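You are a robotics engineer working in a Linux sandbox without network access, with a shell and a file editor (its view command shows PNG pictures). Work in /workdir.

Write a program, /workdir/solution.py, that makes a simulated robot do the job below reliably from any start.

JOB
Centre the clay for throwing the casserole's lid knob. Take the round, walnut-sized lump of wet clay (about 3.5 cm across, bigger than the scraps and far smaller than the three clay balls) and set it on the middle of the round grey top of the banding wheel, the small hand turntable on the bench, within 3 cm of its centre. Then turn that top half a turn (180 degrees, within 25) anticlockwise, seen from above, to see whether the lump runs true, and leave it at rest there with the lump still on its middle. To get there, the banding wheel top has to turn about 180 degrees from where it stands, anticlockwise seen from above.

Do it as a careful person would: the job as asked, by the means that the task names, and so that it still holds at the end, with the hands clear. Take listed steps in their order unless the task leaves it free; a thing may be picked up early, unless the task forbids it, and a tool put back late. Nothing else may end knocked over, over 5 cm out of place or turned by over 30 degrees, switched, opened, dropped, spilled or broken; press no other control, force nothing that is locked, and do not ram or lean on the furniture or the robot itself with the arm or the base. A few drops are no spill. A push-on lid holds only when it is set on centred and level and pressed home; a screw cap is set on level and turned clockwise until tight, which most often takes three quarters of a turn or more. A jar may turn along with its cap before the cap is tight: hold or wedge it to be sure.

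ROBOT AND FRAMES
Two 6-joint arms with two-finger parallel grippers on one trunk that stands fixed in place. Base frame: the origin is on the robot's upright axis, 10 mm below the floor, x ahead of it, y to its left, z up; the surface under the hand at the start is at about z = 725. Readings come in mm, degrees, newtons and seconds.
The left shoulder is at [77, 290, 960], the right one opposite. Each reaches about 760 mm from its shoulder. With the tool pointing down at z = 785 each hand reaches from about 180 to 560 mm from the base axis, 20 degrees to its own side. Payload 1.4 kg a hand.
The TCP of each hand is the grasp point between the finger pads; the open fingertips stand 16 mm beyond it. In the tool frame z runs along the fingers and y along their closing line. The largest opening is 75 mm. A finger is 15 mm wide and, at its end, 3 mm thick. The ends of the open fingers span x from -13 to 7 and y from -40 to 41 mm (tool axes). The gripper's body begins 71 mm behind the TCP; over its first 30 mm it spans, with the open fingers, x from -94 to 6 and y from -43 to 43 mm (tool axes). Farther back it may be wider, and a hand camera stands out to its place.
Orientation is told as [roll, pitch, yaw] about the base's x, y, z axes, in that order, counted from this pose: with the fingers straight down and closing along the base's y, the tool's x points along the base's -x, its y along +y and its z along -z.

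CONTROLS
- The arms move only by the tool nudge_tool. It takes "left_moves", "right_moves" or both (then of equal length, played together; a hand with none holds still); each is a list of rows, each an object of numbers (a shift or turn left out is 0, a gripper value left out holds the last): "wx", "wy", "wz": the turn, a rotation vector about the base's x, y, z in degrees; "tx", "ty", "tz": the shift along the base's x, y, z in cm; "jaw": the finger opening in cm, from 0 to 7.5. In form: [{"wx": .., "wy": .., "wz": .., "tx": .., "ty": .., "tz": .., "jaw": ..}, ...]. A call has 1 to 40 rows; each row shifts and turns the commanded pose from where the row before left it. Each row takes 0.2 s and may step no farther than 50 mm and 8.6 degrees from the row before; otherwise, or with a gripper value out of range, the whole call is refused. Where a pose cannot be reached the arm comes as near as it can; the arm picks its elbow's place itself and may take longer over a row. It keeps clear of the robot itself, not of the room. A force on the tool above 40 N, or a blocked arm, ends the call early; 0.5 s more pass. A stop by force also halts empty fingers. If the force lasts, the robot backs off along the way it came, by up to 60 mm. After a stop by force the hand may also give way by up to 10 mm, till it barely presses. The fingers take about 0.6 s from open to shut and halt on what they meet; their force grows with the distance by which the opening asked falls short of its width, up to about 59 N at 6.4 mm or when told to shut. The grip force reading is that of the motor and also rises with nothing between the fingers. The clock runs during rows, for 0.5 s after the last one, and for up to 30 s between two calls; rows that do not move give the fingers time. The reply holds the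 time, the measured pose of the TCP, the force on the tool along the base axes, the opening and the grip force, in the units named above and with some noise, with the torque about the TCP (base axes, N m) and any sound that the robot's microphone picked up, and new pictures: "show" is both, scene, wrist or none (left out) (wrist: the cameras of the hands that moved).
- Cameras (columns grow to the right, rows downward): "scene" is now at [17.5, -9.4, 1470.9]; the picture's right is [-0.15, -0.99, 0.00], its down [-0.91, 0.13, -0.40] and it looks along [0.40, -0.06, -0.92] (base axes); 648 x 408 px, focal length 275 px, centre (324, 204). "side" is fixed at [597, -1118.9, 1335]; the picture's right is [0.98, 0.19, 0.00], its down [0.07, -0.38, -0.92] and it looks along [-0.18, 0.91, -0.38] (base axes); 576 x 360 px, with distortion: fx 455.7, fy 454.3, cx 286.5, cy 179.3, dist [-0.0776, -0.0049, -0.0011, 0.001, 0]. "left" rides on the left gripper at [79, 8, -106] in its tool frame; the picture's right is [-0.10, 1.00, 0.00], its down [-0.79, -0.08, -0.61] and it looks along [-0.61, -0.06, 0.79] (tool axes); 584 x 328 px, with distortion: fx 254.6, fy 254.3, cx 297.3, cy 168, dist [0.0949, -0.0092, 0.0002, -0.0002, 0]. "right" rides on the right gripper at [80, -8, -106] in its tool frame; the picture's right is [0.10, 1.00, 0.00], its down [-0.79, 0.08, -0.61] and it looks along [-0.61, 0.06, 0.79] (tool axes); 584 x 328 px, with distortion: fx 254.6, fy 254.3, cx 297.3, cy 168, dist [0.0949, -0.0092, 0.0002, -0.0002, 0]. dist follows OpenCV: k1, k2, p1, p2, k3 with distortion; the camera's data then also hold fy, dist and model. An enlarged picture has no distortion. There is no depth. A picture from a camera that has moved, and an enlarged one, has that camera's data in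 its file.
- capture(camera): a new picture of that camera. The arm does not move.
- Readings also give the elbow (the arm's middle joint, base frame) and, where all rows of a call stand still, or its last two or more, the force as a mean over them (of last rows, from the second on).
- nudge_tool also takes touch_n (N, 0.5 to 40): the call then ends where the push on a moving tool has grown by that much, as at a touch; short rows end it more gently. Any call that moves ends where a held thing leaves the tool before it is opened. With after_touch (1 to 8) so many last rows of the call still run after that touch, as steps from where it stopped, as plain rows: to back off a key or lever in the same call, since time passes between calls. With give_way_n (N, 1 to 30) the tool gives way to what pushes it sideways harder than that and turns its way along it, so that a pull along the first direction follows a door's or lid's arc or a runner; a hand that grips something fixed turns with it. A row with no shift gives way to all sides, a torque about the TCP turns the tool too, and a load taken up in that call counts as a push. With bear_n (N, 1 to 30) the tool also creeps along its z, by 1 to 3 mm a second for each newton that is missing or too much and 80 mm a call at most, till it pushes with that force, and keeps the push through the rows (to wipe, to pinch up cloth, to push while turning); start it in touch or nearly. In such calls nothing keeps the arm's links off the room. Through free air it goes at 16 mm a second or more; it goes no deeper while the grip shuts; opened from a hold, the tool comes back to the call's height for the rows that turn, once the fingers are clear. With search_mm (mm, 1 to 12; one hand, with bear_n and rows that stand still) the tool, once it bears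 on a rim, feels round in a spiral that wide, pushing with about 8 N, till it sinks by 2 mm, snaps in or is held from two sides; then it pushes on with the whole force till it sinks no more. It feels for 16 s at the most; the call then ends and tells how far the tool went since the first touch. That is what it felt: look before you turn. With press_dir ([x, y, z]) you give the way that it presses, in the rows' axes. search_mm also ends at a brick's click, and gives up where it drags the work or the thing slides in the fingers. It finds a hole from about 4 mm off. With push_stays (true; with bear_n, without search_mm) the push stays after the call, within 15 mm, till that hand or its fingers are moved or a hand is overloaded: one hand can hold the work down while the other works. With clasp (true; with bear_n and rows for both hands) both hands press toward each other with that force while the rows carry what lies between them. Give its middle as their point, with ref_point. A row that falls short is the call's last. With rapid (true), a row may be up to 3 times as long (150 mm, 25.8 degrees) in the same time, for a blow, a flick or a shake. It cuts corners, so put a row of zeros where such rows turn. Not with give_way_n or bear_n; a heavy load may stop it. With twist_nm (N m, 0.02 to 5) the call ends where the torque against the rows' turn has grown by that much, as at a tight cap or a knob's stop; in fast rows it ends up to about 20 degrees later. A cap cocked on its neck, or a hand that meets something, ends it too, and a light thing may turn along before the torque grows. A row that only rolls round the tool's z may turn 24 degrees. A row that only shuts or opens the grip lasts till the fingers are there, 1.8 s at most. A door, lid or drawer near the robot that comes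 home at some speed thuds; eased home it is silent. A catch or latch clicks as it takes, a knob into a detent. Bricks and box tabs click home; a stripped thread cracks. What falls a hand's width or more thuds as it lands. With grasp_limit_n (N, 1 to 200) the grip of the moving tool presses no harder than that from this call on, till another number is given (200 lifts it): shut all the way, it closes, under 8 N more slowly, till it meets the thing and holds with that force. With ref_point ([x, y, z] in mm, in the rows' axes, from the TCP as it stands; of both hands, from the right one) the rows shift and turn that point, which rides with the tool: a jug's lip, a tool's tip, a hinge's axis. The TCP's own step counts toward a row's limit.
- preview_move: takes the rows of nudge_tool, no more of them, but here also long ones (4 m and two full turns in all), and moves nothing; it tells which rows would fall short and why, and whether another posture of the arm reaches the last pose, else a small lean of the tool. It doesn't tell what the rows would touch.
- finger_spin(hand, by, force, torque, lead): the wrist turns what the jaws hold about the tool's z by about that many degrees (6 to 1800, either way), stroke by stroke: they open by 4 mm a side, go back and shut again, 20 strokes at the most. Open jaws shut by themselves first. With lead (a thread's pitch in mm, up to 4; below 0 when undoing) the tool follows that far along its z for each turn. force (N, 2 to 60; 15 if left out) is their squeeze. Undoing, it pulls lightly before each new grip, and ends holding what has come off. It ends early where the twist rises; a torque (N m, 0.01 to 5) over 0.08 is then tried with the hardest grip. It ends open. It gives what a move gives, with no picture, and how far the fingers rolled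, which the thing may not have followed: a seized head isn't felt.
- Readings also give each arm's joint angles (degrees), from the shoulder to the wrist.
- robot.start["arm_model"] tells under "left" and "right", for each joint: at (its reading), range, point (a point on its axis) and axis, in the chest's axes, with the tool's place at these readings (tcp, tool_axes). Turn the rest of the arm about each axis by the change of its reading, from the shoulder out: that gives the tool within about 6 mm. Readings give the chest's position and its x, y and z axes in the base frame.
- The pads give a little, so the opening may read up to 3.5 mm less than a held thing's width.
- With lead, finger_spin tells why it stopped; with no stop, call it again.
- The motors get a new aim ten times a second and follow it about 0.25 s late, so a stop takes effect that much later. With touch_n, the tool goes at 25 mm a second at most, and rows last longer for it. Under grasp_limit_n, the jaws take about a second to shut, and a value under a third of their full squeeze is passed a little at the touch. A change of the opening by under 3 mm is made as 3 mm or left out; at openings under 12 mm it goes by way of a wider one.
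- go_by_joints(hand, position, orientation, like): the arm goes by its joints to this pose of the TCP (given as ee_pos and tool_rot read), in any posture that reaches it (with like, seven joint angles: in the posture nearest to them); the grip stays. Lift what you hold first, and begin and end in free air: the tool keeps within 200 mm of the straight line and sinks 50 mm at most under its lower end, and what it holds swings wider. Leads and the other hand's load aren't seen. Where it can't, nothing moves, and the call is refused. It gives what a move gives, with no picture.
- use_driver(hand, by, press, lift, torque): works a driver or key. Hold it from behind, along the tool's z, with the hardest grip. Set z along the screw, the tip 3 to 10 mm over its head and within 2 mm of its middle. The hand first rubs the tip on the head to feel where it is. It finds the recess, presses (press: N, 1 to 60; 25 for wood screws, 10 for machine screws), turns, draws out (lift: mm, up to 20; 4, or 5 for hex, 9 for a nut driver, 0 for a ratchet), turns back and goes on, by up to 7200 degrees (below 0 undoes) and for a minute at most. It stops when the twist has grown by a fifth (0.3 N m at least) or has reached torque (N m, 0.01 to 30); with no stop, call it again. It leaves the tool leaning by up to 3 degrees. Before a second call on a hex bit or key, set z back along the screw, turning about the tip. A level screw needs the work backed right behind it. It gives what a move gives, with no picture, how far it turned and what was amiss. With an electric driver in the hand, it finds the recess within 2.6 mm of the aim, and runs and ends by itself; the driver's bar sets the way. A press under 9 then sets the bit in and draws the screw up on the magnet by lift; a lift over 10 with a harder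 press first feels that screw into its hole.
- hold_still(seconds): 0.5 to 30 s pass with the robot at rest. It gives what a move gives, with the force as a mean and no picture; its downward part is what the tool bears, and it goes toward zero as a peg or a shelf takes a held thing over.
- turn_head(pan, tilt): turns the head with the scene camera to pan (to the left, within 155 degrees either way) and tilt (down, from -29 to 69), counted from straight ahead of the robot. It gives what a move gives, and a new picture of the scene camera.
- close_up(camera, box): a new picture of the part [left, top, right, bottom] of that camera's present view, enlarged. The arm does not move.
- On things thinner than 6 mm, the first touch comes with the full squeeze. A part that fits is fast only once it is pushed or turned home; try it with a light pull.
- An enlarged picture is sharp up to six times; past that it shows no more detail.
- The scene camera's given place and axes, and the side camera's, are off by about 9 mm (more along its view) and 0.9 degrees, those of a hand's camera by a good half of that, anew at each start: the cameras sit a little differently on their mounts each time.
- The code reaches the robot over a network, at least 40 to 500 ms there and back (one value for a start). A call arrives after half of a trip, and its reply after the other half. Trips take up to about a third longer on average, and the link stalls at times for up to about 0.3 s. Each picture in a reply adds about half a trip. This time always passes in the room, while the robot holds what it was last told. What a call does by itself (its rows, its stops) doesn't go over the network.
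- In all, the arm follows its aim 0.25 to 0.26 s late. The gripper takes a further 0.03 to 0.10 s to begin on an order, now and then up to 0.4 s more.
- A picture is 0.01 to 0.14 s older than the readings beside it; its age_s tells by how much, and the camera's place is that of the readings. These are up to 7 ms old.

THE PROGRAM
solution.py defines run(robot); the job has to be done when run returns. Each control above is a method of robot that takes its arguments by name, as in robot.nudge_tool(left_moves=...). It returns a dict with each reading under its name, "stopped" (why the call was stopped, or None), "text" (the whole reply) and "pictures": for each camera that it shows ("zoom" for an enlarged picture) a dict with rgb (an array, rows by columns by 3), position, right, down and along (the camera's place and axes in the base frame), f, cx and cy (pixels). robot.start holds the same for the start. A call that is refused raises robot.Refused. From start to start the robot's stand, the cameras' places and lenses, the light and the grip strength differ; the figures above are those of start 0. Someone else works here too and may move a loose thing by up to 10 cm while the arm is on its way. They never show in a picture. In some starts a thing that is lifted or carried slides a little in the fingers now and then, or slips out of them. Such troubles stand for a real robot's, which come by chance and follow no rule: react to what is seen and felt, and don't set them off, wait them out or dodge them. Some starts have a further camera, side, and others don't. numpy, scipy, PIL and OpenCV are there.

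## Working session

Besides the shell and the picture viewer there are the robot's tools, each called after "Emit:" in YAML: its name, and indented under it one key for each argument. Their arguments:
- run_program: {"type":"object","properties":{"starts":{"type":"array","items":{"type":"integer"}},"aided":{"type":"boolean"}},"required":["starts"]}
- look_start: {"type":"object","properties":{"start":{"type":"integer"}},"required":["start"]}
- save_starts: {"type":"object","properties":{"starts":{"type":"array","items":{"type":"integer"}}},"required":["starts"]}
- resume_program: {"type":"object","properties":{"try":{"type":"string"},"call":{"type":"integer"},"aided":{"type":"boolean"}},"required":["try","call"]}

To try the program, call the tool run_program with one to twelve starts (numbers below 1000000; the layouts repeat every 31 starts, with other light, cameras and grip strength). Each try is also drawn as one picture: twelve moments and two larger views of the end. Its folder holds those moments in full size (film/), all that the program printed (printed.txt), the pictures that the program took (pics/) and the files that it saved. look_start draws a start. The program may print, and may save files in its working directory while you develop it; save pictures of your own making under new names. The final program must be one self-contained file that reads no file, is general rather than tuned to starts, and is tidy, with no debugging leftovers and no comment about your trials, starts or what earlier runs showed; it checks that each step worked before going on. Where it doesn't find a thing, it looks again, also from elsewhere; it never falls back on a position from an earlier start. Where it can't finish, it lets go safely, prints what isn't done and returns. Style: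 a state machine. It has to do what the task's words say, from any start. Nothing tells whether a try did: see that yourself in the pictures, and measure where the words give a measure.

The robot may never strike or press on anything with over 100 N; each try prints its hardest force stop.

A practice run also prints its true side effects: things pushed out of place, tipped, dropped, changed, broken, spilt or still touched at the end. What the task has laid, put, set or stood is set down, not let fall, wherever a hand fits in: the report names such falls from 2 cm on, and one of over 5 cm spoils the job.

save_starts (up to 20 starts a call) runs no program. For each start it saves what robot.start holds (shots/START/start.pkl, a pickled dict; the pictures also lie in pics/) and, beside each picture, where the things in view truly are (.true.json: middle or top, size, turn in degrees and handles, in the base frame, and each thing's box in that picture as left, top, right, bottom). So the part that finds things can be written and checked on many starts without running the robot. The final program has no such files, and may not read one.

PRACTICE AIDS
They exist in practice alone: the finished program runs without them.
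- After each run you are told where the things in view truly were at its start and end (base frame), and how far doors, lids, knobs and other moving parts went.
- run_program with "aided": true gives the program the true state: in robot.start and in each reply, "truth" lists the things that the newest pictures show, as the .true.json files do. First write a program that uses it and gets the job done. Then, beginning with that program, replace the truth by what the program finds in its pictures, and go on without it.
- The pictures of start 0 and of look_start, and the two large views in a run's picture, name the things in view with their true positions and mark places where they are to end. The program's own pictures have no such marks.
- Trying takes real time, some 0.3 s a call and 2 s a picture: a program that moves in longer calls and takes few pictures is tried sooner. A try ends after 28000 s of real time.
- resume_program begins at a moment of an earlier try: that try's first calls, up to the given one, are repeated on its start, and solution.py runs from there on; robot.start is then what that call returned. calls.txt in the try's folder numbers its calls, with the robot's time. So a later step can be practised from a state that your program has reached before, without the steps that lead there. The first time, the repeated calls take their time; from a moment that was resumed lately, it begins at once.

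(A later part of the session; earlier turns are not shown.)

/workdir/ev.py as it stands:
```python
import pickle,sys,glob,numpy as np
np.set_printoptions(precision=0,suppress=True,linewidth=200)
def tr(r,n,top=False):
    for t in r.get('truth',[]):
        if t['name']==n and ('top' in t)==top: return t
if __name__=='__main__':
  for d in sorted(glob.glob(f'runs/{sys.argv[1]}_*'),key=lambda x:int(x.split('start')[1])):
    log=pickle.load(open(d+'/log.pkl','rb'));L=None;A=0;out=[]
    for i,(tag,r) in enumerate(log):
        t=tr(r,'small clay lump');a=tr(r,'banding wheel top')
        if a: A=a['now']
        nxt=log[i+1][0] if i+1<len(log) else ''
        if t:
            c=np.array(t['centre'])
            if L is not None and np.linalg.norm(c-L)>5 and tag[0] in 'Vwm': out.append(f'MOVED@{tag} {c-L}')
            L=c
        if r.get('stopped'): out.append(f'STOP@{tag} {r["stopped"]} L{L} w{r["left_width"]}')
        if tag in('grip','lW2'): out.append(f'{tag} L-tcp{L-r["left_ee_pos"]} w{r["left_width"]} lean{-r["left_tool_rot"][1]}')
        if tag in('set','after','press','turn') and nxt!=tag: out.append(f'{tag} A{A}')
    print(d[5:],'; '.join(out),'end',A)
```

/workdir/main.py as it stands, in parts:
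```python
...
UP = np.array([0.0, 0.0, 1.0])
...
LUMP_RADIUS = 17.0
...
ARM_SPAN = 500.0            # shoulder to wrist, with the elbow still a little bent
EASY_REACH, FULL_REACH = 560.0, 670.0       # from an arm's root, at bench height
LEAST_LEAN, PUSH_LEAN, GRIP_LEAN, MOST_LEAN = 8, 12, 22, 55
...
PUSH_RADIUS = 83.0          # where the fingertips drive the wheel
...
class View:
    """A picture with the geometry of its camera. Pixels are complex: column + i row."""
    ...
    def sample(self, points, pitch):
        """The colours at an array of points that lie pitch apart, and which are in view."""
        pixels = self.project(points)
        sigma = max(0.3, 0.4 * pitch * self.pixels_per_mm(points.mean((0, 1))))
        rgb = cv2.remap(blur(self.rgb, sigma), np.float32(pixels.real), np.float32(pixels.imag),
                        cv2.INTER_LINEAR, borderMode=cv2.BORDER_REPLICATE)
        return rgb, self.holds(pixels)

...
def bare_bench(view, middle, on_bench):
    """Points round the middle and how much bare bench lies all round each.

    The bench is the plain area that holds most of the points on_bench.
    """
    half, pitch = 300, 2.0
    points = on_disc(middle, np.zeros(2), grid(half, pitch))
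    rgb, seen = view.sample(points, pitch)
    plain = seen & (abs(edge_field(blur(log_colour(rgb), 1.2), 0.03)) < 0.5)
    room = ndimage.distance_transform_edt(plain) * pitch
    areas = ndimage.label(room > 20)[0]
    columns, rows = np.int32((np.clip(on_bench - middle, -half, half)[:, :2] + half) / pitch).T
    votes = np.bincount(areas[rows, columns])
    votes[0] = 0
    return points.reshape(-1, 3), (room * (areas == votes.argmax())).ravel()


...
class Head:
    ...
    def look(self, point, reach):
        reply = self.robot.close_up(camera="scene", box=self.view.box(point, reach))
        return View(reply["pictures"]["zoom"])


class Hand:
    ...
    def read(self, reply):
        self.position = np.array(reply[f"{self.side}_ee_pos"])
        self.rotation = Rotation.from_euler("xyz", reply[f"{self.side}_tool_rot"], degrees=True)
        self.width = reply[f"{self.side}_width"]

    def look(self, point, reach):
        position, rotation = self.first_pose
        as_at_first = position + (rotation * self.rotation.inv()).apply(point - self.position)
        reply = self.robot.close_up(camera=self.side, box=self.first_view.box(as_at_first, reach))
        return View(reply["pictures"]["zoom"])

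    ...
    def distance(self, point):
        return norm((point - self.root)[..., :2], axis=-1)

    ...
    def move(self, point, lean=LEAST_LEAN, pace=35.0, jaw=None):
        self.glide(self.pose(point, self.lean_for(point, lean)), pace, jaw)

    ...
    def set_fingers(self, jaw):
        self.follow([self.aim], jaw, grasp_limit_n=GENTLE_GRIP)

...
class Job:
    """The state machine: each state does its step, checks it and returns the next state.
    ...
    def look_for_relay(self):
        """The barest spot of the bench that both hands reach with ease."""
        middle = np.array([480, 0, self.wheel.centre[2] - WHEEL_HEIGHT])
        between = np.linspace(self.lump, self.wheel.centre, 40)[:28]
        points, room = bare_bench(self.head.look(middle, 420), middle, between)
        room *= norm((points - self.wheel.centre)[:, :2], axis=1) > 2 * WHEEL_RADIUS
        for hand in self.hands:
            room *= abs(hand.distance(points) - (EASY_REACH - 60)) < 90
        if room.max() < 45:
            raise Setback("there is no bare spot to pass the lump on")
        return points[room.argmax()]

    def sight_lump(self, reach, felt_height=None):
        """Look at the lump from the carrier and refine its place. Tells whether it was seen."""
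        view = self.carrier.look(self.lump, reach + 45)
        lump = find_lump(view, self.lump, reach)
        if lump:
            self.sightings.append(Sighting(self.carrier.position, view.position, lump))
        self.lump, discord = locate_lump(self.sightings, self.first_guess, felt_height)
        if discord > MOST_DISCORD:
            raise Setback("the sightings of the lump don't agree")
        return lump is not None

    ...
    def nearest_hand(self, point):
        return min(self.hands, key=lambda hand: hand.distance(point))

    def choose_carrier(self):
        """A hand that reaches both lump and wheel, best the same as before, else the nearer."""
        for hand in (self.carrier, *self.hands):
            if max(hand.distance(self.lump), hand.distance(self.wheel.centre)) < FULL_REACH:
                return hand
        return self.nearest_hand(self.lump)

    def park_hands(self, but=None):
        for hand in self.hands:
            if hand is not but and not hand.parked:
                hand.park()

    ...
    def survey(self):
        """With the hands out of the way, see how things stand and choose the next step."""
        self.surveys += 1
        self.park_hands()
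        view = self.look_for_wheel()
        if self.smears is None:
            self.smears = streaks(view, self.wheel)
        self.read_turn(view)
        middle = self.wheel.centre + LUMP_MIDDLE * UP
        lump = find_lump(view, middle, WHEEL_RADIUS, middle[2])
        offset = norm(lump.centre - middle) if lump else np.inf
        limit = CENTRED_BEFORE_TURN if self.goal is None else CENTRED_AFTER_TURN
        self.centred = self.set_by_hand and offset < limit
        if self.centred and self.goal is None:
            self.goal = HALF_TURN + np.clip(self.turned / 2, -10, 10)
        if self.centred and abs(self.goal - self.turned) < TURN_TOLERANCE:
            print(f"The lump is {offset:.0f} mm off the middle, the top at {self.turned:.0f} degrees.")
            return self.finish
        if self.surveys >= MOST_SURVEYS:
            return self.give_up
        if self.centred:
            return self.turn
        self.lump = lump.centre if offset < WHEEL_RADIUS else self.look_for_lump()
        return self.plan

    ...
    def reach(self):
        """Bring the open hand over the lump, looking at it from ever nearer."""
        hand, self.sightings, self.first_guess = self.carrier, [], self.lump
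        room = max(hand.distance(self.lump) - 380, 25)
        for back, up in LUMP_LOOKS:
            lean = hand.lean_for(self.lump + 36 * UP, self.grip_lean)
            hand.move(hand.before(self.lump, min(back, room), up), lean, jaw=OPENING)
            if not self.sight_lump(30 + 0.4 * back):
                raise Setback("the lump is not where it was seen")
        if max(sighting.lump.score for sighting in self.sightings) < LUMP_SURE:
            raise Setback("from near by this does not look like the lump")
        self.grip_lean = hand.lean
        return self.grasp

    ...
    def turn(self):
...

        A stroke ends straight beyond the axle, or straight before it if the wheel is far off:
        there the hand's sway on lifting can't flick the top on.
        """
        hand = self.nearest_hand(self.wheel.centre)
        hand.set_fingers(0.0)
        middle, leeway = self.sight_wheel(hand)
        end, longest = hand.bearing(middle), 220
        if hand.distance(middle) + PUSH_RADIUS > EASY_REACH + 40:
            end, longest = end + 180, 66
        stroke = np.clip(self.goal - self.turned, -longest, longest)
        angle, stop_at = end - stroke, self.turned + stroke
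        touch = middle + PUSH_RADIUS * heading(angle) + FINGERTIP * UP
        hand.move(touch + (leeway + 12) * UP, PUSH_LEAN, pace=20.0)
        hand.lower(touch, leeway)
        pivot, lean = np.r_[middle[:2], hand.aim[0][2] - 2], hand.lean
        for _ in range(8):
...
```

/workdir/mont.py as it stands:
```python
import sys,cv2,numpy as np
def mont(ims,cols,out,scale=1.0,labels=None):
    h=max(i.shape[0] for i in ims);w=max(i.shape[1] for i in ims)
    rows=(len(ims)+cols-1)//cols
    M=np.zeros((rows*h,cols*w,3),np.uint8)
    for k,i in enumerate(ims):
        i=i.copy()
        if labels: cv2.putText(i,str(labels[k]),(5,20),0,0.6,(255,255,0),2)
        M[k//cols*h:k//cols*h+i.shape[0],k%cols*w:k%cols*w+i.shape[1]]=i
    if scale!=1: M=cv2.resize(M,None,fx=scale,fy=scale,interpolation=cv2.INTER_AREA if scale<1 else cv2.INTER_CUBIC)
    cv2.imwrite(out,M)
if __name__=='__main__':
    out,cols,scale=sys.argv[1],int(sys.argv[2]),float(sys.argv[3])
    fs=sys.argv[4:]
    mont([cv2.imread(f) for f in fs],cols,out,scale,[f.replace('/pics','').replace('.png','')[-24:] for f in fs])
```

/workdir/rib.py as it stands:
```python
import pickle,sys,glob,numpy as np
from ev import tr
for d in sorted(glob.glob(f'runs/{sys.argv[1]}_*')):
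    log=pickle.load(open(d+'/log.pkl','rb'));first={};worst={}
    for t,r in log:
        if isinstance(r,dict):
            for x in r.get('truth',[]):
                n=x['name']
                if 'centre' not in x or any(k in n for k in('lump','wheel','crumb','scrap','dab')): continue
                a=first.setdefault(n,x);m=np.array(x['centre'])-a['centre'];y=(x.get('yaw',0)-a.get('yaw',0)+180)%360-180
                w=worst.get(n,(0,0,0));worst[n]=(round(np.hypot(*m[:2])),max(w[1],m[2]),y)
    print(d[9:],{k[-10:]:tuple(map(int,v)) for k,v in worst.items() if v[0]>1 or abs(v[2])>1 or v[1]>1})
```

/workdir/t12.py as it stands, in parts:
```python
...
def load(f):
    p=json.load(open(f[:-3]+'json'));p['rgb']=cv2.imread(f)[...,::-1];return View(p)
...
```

```bash
cd /workdir && python - <<'E'
s=open('main.py').read()
s=s.replace("view = self.carrier.look(self.lump, reach + 45)","view = self.carrier.look(self.lump, 1.8 * (reach + LUMP_RADIUS))")
s=s.replace("self.sight_lump(30 + 0.4 * back)","self.sight_lump(30 + 0.55 * back)")
a=s.index('    def choose_carrier');b=s.index('    def park_hands')
s=s[:a]+s[b:]
s=s.replace('''        self.park_hands()
        hand = self.carrier = self.choose_carrier()
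        direct = (hand.distance(self.wheel.centre) < FULL_REACH
                  or hand is self.nearest_hand(self.wheel.centre))
''','''        self.park_hands()
        turner = self.nearest_hand(self.wheel.centre)
        handy = turner.distance(self.lump) < EASY_REACH
        hand = self.carrier = turner if handy else self.nearest_hand(self.lump)
        direct = hand is turner or hand.distance(self.wheel.centre) < FULL_REACH
''')
s=s.replace("EASY_REACH, FULL_REACH = 560.0, 670.0 ","EASY_REACH, FULL_REACH = 600.0, 670.0 ")
s=s.replace("room *= abs(hand.distance(points) - (EASY_REACH - 60)) < 90","room *= abs(hand.distance(points) - (EASY_REACH - 110)) < 80")
s=s.replace("if hand.distance(middle) + PUSH_RADIUS > EASY_REACH + 40:","if hand.distance(middle) + PUSH_RADIUS > EASY_REACH:")
open('main.py','w').write(s)
E
cat main.py dbg.py > solution.py; python -c "import main"
cat > sm.py <<'E'
import pickle,sys,glob,numpy as np
np.set_printoptions(precision=0,suppress=True,linewidth=200)
f=lambda a:'('+','.join('%.0f'%x for x in a)+')'
def rad(v,p,s=1):
    a=np.arctan2(p[1]-300*s,p[0]-60);return [v[0]*np.cos(a)+v[1]*np.sin(a),-v[0]*np.sin(a)+v[1]*np.cos(a),v[2]]
for d in sorted(glob.glob(f'runs/{sys.argv[1]}_*'),key=lambda x:int(x.split('start')[1])):
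    log=pickle.load(open(d+'/log.pkl','rb'));o=[];st='';last=None;tgt=None;h='left'
    for t,r in log:
        if t in('survey','reach','grasp','carry','set_down','turn','finish','recover','give_up'): st=t;o.append('|'+t[:4].upper())
        elif t=='find_lump' and (r or st!='survey'): o.append('L%.2f'%r[0] if r else 'L-')
        elif t=='find_wheel': o.append('W%.2f'%r[0] if r else 'W-')
        elif t=='locate_lump':
            if st=='grasp': o.append('miss'+f(rad(r[0]-last[h+'_ee_pos'],r[0],1 if h=='left' else -1))+'c%.0f'%r[1])
            elif r[1]>6: o.append('c%.0f'%r[1])
        elif t=='turn_between':
            if r[1]<.995 and st!='finish': o.append('%.0f°'%r[0]+('(%.2f)'%r[1] if r[1]<.35 else ''))
        elif t=='lower': tgt=r[0]
        elif t=='relax' and tgt is not None:
            o.append(h[0]+'rest'+f(rad(last[h+'_ee_pos']-tgt,tgt,1 if h=='left' else -1))+'ln%.0f'%-last[h+'_tool_rot'][1])
            tgt=None
        elif t in('nudge_tool','hold_still'):
            last=r;h='left' if r['left_ee_pos'][2]<r['right_ee_pos'][2] else 'right'
            if 'out of reach' in r['text']: o.append('SHORT')
            if r['stopped']: o.append('STOP:'+r['stopped'][20:60])
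            if t=='hold_still' and st=='grasp': o.append('w%.0f'%r[h+'_width'])
    print(d[9:],' '.join(o))
E
```

```text
(no output)
```

Emit:
run_program:
  starts: [120,182,306,461]
  aided: true

```text
start 120: the program ran to its end; ended at 336 s after 270 calls; force stops 0; side effects: none; picture: runs/018_start120/film.png
truly, at the start (base frame, mm): small clay lump middle [527.0, 146.0, 730.0]; banding wheel top [616.0, -292.0, 798.0], turned -145.0 degrees; banding wheel top middle [616.0, -292.0, 789.0], turned to -0.0 degrees (shut 0.0, open 360.0); wet clay dab middle [341.0, 123.0, 730.0]; muddy round sponge middle [414.0, 96.0, 728.0]; pointed wooden rib middle [502.0, 93.0, 720.0], turned -45.0 degrees; dry clay crumb middle [301.0, 227.0, 638.0], turned -35.0 degrees; square wooden rib middle [483.0, 230.0, 719.0], turned -45.0 degrees; banding wheel middle [616.0, -292.0, 742.0], turned -145.0 degrees; dry clay chip middle [374.0, 233.0, 638.0], turned -45.0 degrees; dry clay crumb middle [349.0, 249.0, 638.0], turned 55.0 degrees; dry clay crumb middle [329.0, 258.0, 638.0], turned 25.0 degrees; dry clay scrap middle [536.0, 208.0, 723.0], turned 54.0 degrees; dry clay crumb middle [229.0, 277.0, 644.0], turned -25.0 degrees; middle-sized clay ball middle [605.0, -35.0, 748.0]; wet clay scrap middle [523.0, 238.0, 722.0]
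truly, at the end (base frame, mm): small clay lump middle [622.0, -302.0, 811.0]; banding wheel top [616.0, -292.0, 798.0], turned 35.0 degrees; banding wheel top middle [616.0, -292.0, 789.0], turned to 180.7 degrees (shut 0.0, open 360.0); wet clay casserole middle [283.0, 432.0, 765.0]; muddy throwing bat middle [283.0, 432.0, 685.0], turned -46.0 degrees; wheel head middle [282.0, 432.0, 672.0], turned to -0.2 degrees (shut 0.0, open 360.0); dry clay crumb middle [418.0, 364.0, 637.0], turned -25.0 degrees; muddy slip bucket middle [645.0, 344.0, 829.0], turned -45.0 degrees; dry clay crumb middle [387.0, 319.0, 637.0], turned 85.0 degrees; square wooden rib middle [483.0, 230.0, 719.0], turned -45.0 degrees; dry clay crumb middle [356.0, 294.0, 639.0], turned 5.0 degrees; dry clay crumb middle [229.0, 277.0, 644.0], turned -25.0 degrees; dry clay chip middle [460.0, 323.0, 638.0], turned -45.0 degrees; wet clay scrap middle [523.0, 238.0, 722.0]; dry clay chip middle [477.0, 338.0, 639.0], turned -45.0 degrees; dry clay chip middle [447.0, 308.0, 638.0], turned -45.0 degrees
truly, parts that move: banding wheel top turns from 0 (shut) to 360 (open) degrees: -0 at the start, -5.3 to 180.7 on the way, 180.7 at the end; wheel head turns from 0 (shut) to 360 (open) degrees: -0.1 at the start, -0.2 to -0.1 on the way, -0.2 at the end; top bench drawer slides from 0 (shut) to 360 (open) mm: 0 at the start, 0 to 0 on the way, 0 at the end; wheel reverse switch turns from 0 (shut) to 24 (open) degrees: -0 at the start, -0 to -0 on the way, -0 at the end; kitchen scale tare button slides from 0 (shut) to 2 (open) mm: -0 at the start, -0 to -0 on the way, -0 at the end
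The lump is 10 mm off the middle, the top at 180 degrees.
Done.

start 182: the program ran to its end; ended at 247 s after 222 calls; force stops 0; side effects: none; picture: runs/018_start182/film.png
truly, at the start (base frame, mm): small clay lump middle [527.0, 146.0, 731.0]; banding wheel top [616.0, -292.0, 798.0], turned -145.0 degrees; banding wheel top middle [616.0, -292.0, 790.0], turned to -0.0 degrees (shut 0.0, open 360.0); wet clay dab middle [341.0, 123.0, 730.0]; muddy round sponge middle [414.0, 96.0, 729.0]; pointed wooden rib middle [502.0, 93.0, 720.0], turned -45.0 degrees; square wooden rib middle [483.0, 230.0, 720.0], turned -45.0 degrees; dry clay scrap middle [536.0, 208.0, 724.0], turned 54.0 degrees; wet clay scrap middle [523.0, 238.0, 722.0]; dry clay crumb middle [301.0, 227.0, 639.0], turned -35.0 degrees; dry clay chip middle [399.0, 221.0, 643.0], turned -45.0 degrees; dry clay scrap middle [556.0, 204.0, 722.0], turned -22.0 degrees; dry clay chip middle [374.0, 233.0, 639.0], turned -45.0 degrees; wet clay scrap middle [551.0, 227.0, 726.0]; dry clay scrap middle [538.0, 242.0, 721.0], turned -54.0 degrees; dry clay crumb middle [349.0, 249.0, 639.0], turned 55.0 degrees
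truly, at the end (base frame, mm): small clay lump middle [616.0, -298.0, 812.0]; banding wheel top [616.0, -292.0, 798.0], turned 32.0 degrees; banding wheel top middle [616.0, -292.0, 790.0], turned to 177.5 degrees (shut 0.0, open 360.0); wet clay casserole middle [283.0, 432.0, 765.0]; muddy throwing bat middle [283.0, 432.0, 685.0], turned -46.0 degrees; wheel head middle [282.0, 432.0, 672.0], turned to -0.2 degrees (shut 0.0, open 360.0); dry clay crumb middle [418.0, 364.0, 638.0], turned -25.0 degrees; muddy slip bucket middle [645.0, 344.0, 829.0], turned -45.0 degrees; dry clay crumb middle [387.0, 319.0, 638.0], turned 85.0 degrees; dry clay crumb middle [356.0, 294.0, 640.0], turned 5.0 degrees; square wooden rib middle [483.0, 230.0, 720.0], turned -45.0 degrees; dry clay crumb middle [229.0, 277.0, 645.0], turned -25.0 degrees; dry clay chip middle [460.0, 323.0, 639.0], turned -45.0 degrees; dry clay chip middle [477.0, 338.0, 639.0], turned -45.0 degrees; dry clay chip middle [429.0, 295.0, 638.0], turned -45.0 degrees; wet clay scrap middle [523.0, 238.0, 722.0]
truly, parts that move: banding wheel top turns from 0 (shut) to 360 (open) degrees: -0 at the start, -5.5 to 177.5 on the way, 177.5 at the end; wheel head turns from 0 (shut) to 360 (open) degrees: -0.1 at the start, -0.2 to -0.1 on the way, -0.2 at the end; top bench drawer slides from 0 (shut) to 360 (open) mm: 0 at the start, 0 to 0 on the way, 0 at the end
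The lump is 5 mm off the middle, the top at 177 degrees.
Done.

start 306: the program ran to its end; ended at 277 s after 263 calls; force stops 0; side effects: none; picture: runs/018_start306/film.png
truly, at the start (base frame, mm): small clay lump middle [599.0, 287.0, 733.0]; banding wheel top [688.0, -151.0, 800.0], turned -145.0 degrees; banding wheel top middle [688.0, -151.0, 792.0], turned to -0.0 degrees (shut 0.0, open 360.0); wet clay dab middle [413.0, 264.0, 732.0]; muddy round sponge middle [485.0, 237.0, 731.0]; pointed wooden rib middle [573.0, 234.0, 722.0], turned -45.0 degrees; dry clay crumb middle [373.0, 368.0, 641.0], turned -35.0 degrees; banding wheel middle [688.0, -151.0, 744.0], turned -145.0 degrees
truly, at the end (base frame, mm): small clay lump middle [688.0, -160.0, 815.0]; banding wheel top [688.0, -151.0, 800.0], turned 35.0 degrees; banding wheel top middle [688.0, -151.0, 792.0], turned to 180.8 degrees (shut 0.0, open 360.0); wet clay casserole middle [353.0, 573.0, 767.0]; muddy throwing bat middle [353.0, 573.0, 687.0], turned -45.0 degrees; wheel head middle [353.0, 573.0, 674.0], turned to 0.0 degrees (shut 0.0, open 360.0); wet clay dab middle [413.0, 264.0, 732.0]; dry clay crumb middle [301.0, 418.0, 647.0], turned -25.0 degrees; dry clay crumb middle [280.0, 440.0, 641.0], turned -45.0 degrees; dry clay crumb middle [400.0, 399.0, 640.0], turned 25.0 degrees; dry clay crumb middle [428.0, 435.0, 642.0], turned 5.0 degrees; square wooden rib middle [554.0, 371.0, 722.0], turned -45.0 degrees; dry clay crumb middle [373.0, 368.0, 641.0], turned -35.0 degrees; dry clay crumb middle [421.0, 390.0, 641.0], turned 55.0 degrees; dry clay crumb middle [459.0, 460.0, 640.0], turned 85.0 degrees; dry clay chip middle [445.0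, 374.0, 641.0], turned -45.0 degrees
truly, parts that move: banding wheel top turns from 0 (shut) to 360 (open) degrees: -0 at the start, -6.2 to 180.8 on the way, 180.8 at the end; wheel head turns from 0 (shut) to 360 (open) degrees: 0 at the start, 0 to 0 on the way, 0 at the end; top bench drawer slides from 0 (shut) to 360 (open) mm: 0 at the start, 0 to 0 on the way, 0 at the end; wheel reverse switch turns from 0 (shut) to 24 (open) degrees: -0 at the start, -0 to -0 on the way, -0 at the end; middle bench drawer slides from 0 (shut) to 360 (open) mm: 0 at the start, 0 to 0 on the way, 0 at the end
The lump is 9 mm off the middle, the top at 180 degrees.
Done.

start 461: the program ran to its end; ended at 314 s after 273 calls; force stops 0; side effects: none; picture: runs/018_start461/film.png
truly, at the start (base frame, mm): small clay lump middle [599.0, 287.0, 735.0]; banding wheel top [688.0, -151.0, 803.0], turned -145.0 degrees; banding wheel top middle [688.0, -151.0, 794.0], turned to -0.0 degrees (shut 0.0, open 360.0); wet clay dab middle [413.0, 264.0, 735.0]; muddy round sponge middle [485.0, 237.0, 733.0]; pointed wooden rib middle [573.0, 234.0, 725.0], turned -45.0 degrees; banding wheel middle [688.0, -151.0, 747.0], turned -145.0 degrees; dry clay crumb middle [373.0, 368.0, 643.0], turned -35.0 degrees
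truly, at the end (base frame, mm): small clay lump middle [684.0, -156.0, 816.0]; banding wheel top [688.0, -151.0, 803.0], turned 37.0 degrees; banding wheel top middle [688.0, -151.0, 794.0], turned to 182.0 degrees (shut 0.0, open 360.0); wet clay casserole middle [353.0, 573.0, 770.0]; muddy throwing bat middle [353.0, 573.0, 690.0], turned -45.0 degrees; wheel head middle [353.0, 573.0, 677.0], turned to 0.0 degrees (shut 0.0, open 360.0); wet clay dab middle [413.0, 264.0, 735.0]; dry clay crumb middle [301.0, 418.0, 649.0], turned -25.0 degrees; dry clay crumb middle [280.0, 440.0, 644.0], turned -45.0 degrees; dry clay crumb middle [400.0, 399.0, 643.0], turned 25.0 degrees; dry clay crumb middle [428.0, 435.0, 644.0], turned 5.0 degrees; square wooden rib middle [554.0, 371.0, 724.0], turned -45.0 degrees; dry clay crumb middle [373.0, 368.0, 643.0], turned -35.0 degrees; dry clay crumb middle [421.0, 390.0, 643.0], turned 55.0 degrees; dry clay crumb middle [459.0, 460.0, 642.0], turned 85.0 degrees; dry clay chip middle [445.0, 374.0, 643.0], turned -45.0 degrees
truly, parts that move: banding wheel top turns from 0 (shut) to 360 (open) degrees: -0 at the start, -5.6 to 182 on the way, 182 at the end; wheel head turns from 0 (shut) to 360 (open) degrees: 0 at the start, 0 to 0 on the way, 0 at the end; top bench drawer slides from 0 (shut) to 360 (open) mm: 0 at the start, 0 to 0 on the way, 0 at the end; wheel reverse switch turns from 0 (shut) to 24 (open) degrees: -0 at the start, -0 to -0 on the way, -0 at the end; middle bench drawer slides from 0 (shut) to 360 (open) mm: 0 at the start, 0 to 0 on the way, 0 at the end
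Setback in plan: there is no bare spot to pass the lump on
The lump is 8 mm off the middle, the top at 182 degrees.
Done.
```

```bash
cd /workdir && python sm.py 015; python rib.py 015
```

```text
(no output)
```

```bash
cd /workdir && python sm.py 018; python rib.py 018; for n in 120 182 306 461; do grep -A1 -m1 '== set_down' runs/018_start$n/dbg.txt | tail -1; done
```

```text
start120 |SURV W0.64 L1.77 L2.02 L1.84 L1.92 |REAC L1.74 L1.73 L1.87 |GRAS lrest(-3,3,1)ln24 L2.33 miss(-8,-2,-5)c1 lrest(-3,2,-4)ln24 L2.20 miss(-3,-2,-7)c3 lrest(-3,1,-3)ln24 L2.22 miss(-5,-2,-8)c3 w29 |CARR |SET_ lrest(6,5,4)ln24 |SURV W0.65 0° L2.46 L2.51 |REAC L2.16 L2.38 L2.30 |GRAS rrest(-12,-2,3)ln24 L2.22 miss(5,1,-5)c3 w33 |CARR W0.34 |SET_ rrest(2,-0,6)ln26 |SURV W0.63 359° L2.44 |TURN W0.48 31° 56° 66° rrest(-67,-82,1)ln23 |SURV W0.61 67° L2.32 |TURN W0.51 99° 125° 133° rrest(-66,-78,-0)ln22 |SURV W0.59 134° L2.30 |TURN W0.48 155° 172° 180° rrest(-34,-64,-2)ln16 |SURV W0.51 180° L2.17 |FINI
start182 |SURV W0.66 L1.90 L1.49 L1.98 |REAC L1.85 L1.94 L2.07 |GRAS lrest(-6,-1,0)ln23 L2.02 miss(0,1,-5)c1 w27 |CARR |SET_ lrest(8,1,-0)ln24 |SURV W0.65 0° L2.50 L2.55 |REAC L1.97 L2.12 L2.16 |GRAS rrest(-10,2,-2)ln22 L1.96 miss(8,-0,-5)c4 w34 |CARR W0.39 |SET_ rrest(2,1,10)ln29 |SURV W0.61 0° L2.40 |TURN W0.51 31° 60° 68° rrest(-67,-70,6)ln25 |SURV W0.64 69° L2.10 |TURN W0.52 105° 132° rrest(-62,-59,5)ln24 |SURV W0.63 132° L2.19 |TURN W0.56 157° 177° rrest(-36,-53,4)ln20 |SURV W0.58 177° L2.26 |FINI
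start306 |SURV W0.58 L1.72 |REAC L1.96 L1.88 L2.02 |GRAS lrest(-7,4,6)ln23 L2.15 miss(-6,-4,-8)c2 lrest(-4,2,3)ln23 L2.14 miss(3,-4,-8)c2 w28 |CARR |SET_ lrest(2,3,5)ln23 |SURV W0.55 0° L2.19 |REAC L2.22 L2.34 L2.31 |GRAS rrest(-9,-1,-8)ln36 L2.21 miss(16,5,-5)c3 rrest(-8,-0,-2)ln36 L2.21 miss(11,1,-6)c4 w31 |CARR W0.51 |SET_ rrest(4,3,12)ln48 |SURV W0.53 0° L2.14 |TURN W0.54 24°(0.28) 70° rrest(-50,-83,4)ln46 |SURV W0.53 71° L1.97 |TURN W0.58 95°(0.29) 142° rrest(-51,-85,4)ln46 |SURV W0.59 144° L1.97 |TURN W0.58 154°(0.34) 180° rrest(-18,-54,-0)ln37 |SURV W0.49 180° L2.02 |FINI
start461 |SURV W0.67 L1.89 |RECO |SURV W0.67 0° L1.88 |REAC L1.93 L1.83 L2.11 |GRAS lrest(-7,3,4)ln23 L2.25 miss(-2,-5,-5)c1 lrest(-5,2,-3)ln23 L2.21 miss(2,-4,-5)c1 w32 |CARR |SET_ lrest(5,4,1)ln23 |SURV W0.67 0° L2.40 |REAC L2.16 L2.22 L2.38 |GRAS rrest(-9,-1,-5)ln36 L2.25 miss(14,5,-4)c3 rrest(-9,-1,-1)ln36 L2.13 miss(10,2,-5)c3 w35 |CARR W0.38 |SET_ rrest(3,-2,13)ln49 |SURV W0.62 0° L2.31 |TURN W0.51 22°(0.25) 60° 70° rrest(-49,-88,6)ln47 |SURV W0.62 72° L2.19 |TURN W0.58 93°(0.29) 144° rrest(-53,-85,7)ln46 |SURV W0.67 144° L2.20 |TURN W0.56 152° 181° rrest(-15,-55,3)ln38 |SURV W0.64 182° L2.41 |FINI
start120 {' clay chip': (20, 5, 0), 'wooden rib': (2, 0, -1)}
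start182 {' clay chip': (42, 4, 0)}
start306 {' clay chip': (0, 5, 0)}
start461 {' clay chip': (0, 5, 0)}
== lower [ 426.1 -120.9  739. ] 30.0
== lower [ 445.7 -103.3  735.5] 30.0
== lower [460.9 -42.2 736.1] 30.0
== lower [462.9 -50.1 744.1] 30.0
```

```bash
cd /workdir && cat > t15.py <<'E'
from main import *
import json,glob,pickle,sys
from mont import mont
np.set_printoptions(precision=0,suppress=True)
ims=[]
for d in sorted(sum([glob.glob(f'runs/{r}_start*') for r in sys.argv[1:]],[])):
    log=pickle.load(open(d+'/log.pkl','rb'));zs=sorted(glob.glob(d+'/pics/*_zoom.png'));k=-1;st=''
    for t,r in log:
        if t in('survey','plan','reach','recover'):
            st=t
            if t=='survey': best=0
        if t=='find_wheel' and r and st=='survey': W=r[1]
        if t=='find_lump' and r and st=='survey' and r[0]>best: best,L=r[0],r[1]
        if t=='close_up':
            k+=1
            if st=='plan':
                f=zs[k];p=json.load(open(f[:-3]+'json'));p['rgb']=cv2.imread(f)[...,::-1];v=View(p)
                m=np.array([480,0,W[2]-81]);B=np.linspace(L,W,40)[:28];P,room=bare_bench(v,m,B)
                im=np.uint8(v.sample(P.reshape(301,301,3),2)[0])[...,::-1].copy();im[...,0]=np.clip(room.reshape(301,301)*2.5,0,255)
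                room*=norm((P-W)[:,:2],axis=1)>220
                for y in(300,-300): room=room*(abs(norm(P[:,:2]-[60,y],axis=1)-490)<80)
                for b in B: cv2.circle(im,tuple(int(x) for x in ((b-m)[:2]+300)/2),1,(0,0,255))
                j=room.argmax();print(d,P[j],room[j]);cv2.circle(im,(int(j%301),int(j//301)),int(room[j]/2),(0,0,0));ims.append(im)
mont(ims,5,'v/a.png',1)
E
python t15.py 013 018
```

```text
runs/013_start27 [460. -96. 708.] 118.06777714516353
runs/013_start58 [ 438. -126.  722.] 96.1041102138717
runs/013_start89 [460. -82. 724.] 118.06777714516353
runs/018_start120 [ 434. -130.  715.] 95.77055915050303
runs/018_start182 [ 454. -110.  708.] 99.29753269845128
runs/018_start306 [470. -50. 738.] 101.39033484509261
runs/018_start461 [ 180. -300.  721.] 0.0
runs/018_start461 [472. -58. 720.] 100.0
```

View /workdir/v/a.png

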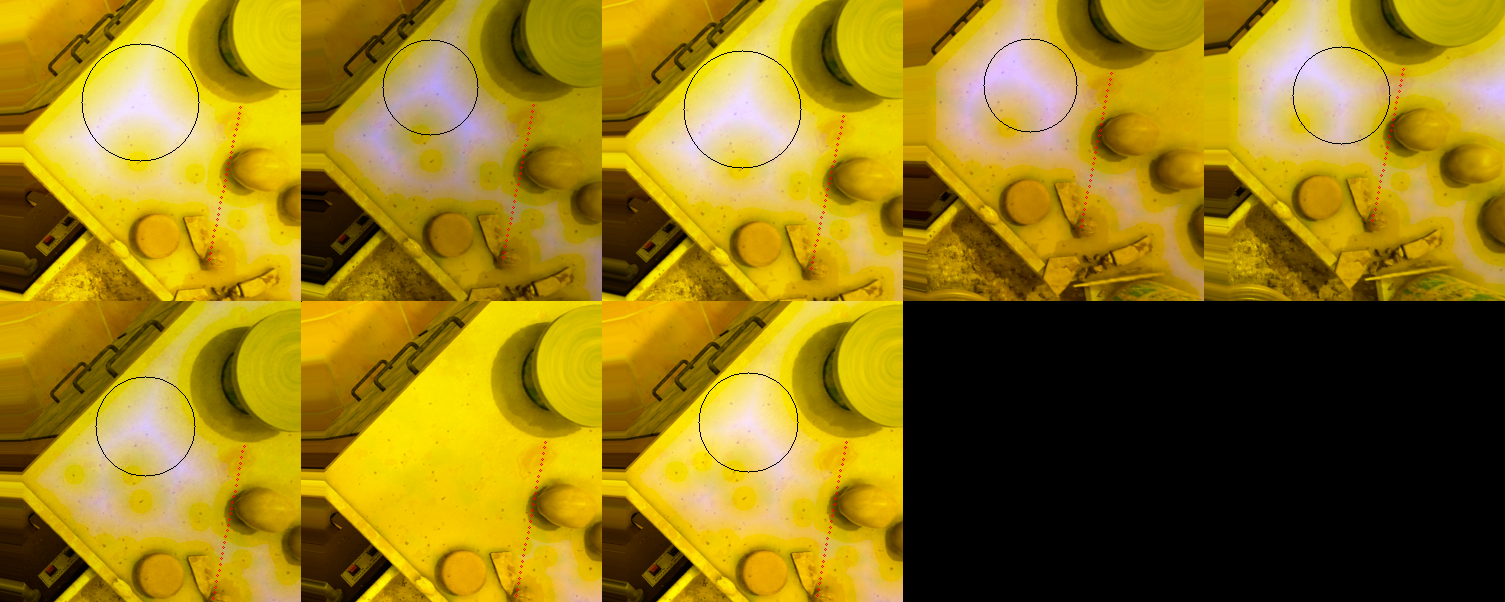

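```bash
cd /workdir && python - <<'E'
s=open('main.py').read()
s=s.replace("    The bench is the plain area that holds most of the points on_bench.\n","    The bench is the largest plain area that holds any of the points on_bench.\n")
s=s.replace('''    votes = np.bincount(areas[rows, columns])
    votes[0] = 0
    return points.reshape(-1, 3), (room * (areas == votes.argmax())).ravel()
''','''    bench = max(set(areas[rows, columns]) - {0}, key=lambda area: np.sum(areas == area), default=-1)
    return points.reshape(-1, 3), (room * (areas == bench)).ravel()
''')
open('main.py','w').write(s)
E
python t15.py 013 018
cat > fault.py <<'E'

# ---- fault injection (practice only)
_run2=run
def run(robot):
    T={x['name']:x for x in robot.start['truth']};L=T['small clay lump']['centre']
    table={(655,177):'off-near',(650,124):'off-side',(643,300):'off-far',(601,271):'drop-bench',(657,264):'drop-wheel',(684,176):'moved',(599,278):'drop-mid'}
    kind=min(table.items(),key=lambda kv:abs(kv[0][0]-L[0])+abs(kv[0][1]-L[1]))[1];print('FAULT',kind);done=[]
    sw,lf,hn=Job.sight_wheel,Job.look_for_lump,Job.hover_near
    def drop(h):
        done.append(1);h.set_fingers(5.0);h.set_fingers(0.0)
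    def sight_wheel(s,h):
        if kind=='drop-mid' and not done:
            h.move((h.aim[0]+s.wheel.centre+75*UP)/2+[0,20,0]);drop(h)
        p,l=sw(s,h)
        if not done and kind.startswith('off'):
            done.append(1);p=p+{'off-near':[-55,-15,0],'off-side':[-10,40,0],'off-far':[50,30,0]}[kind]
        if not done and kind=='drop-wheel': drop(h)
        return p,l
    def hover_near(s,p):
        if not done and kind=='drop-bench': drop(s.carrier)
        hn(s,p)
    def look_for_lump(s):
        p=lf(s)
        if not done and kind=='moved': done.append(1);p=p+[-70,-70,0]
        return p
    Job.sight_wheel,Job.look_for_lump,Job.hover_near=sight_wheel,look_for_lump,hover_near
    _run2(robot)
E
cat main.py dbg.py fault.py > solution.py
```

```text
runs/013_start27 [460. -96. 708.] 118.06777714516353
runs/013_start58 [ 438. -126.  722.] 96.1041102138717
runs/013_start89 [460. -82. 724.] 118.06777714516353
runs/018_start120 [ 434. -130.  715.] 95.77055915050303
runs/018_start182 [ 454. -110.  708.] 99.29753269845128
runs/018_start306 [470. -50. 738.] 101.39033484509261
runs/018_start461 [ 180. -300.  721.] 0.0
runs/018_start461 [472. -58. 720.] 100.0
```

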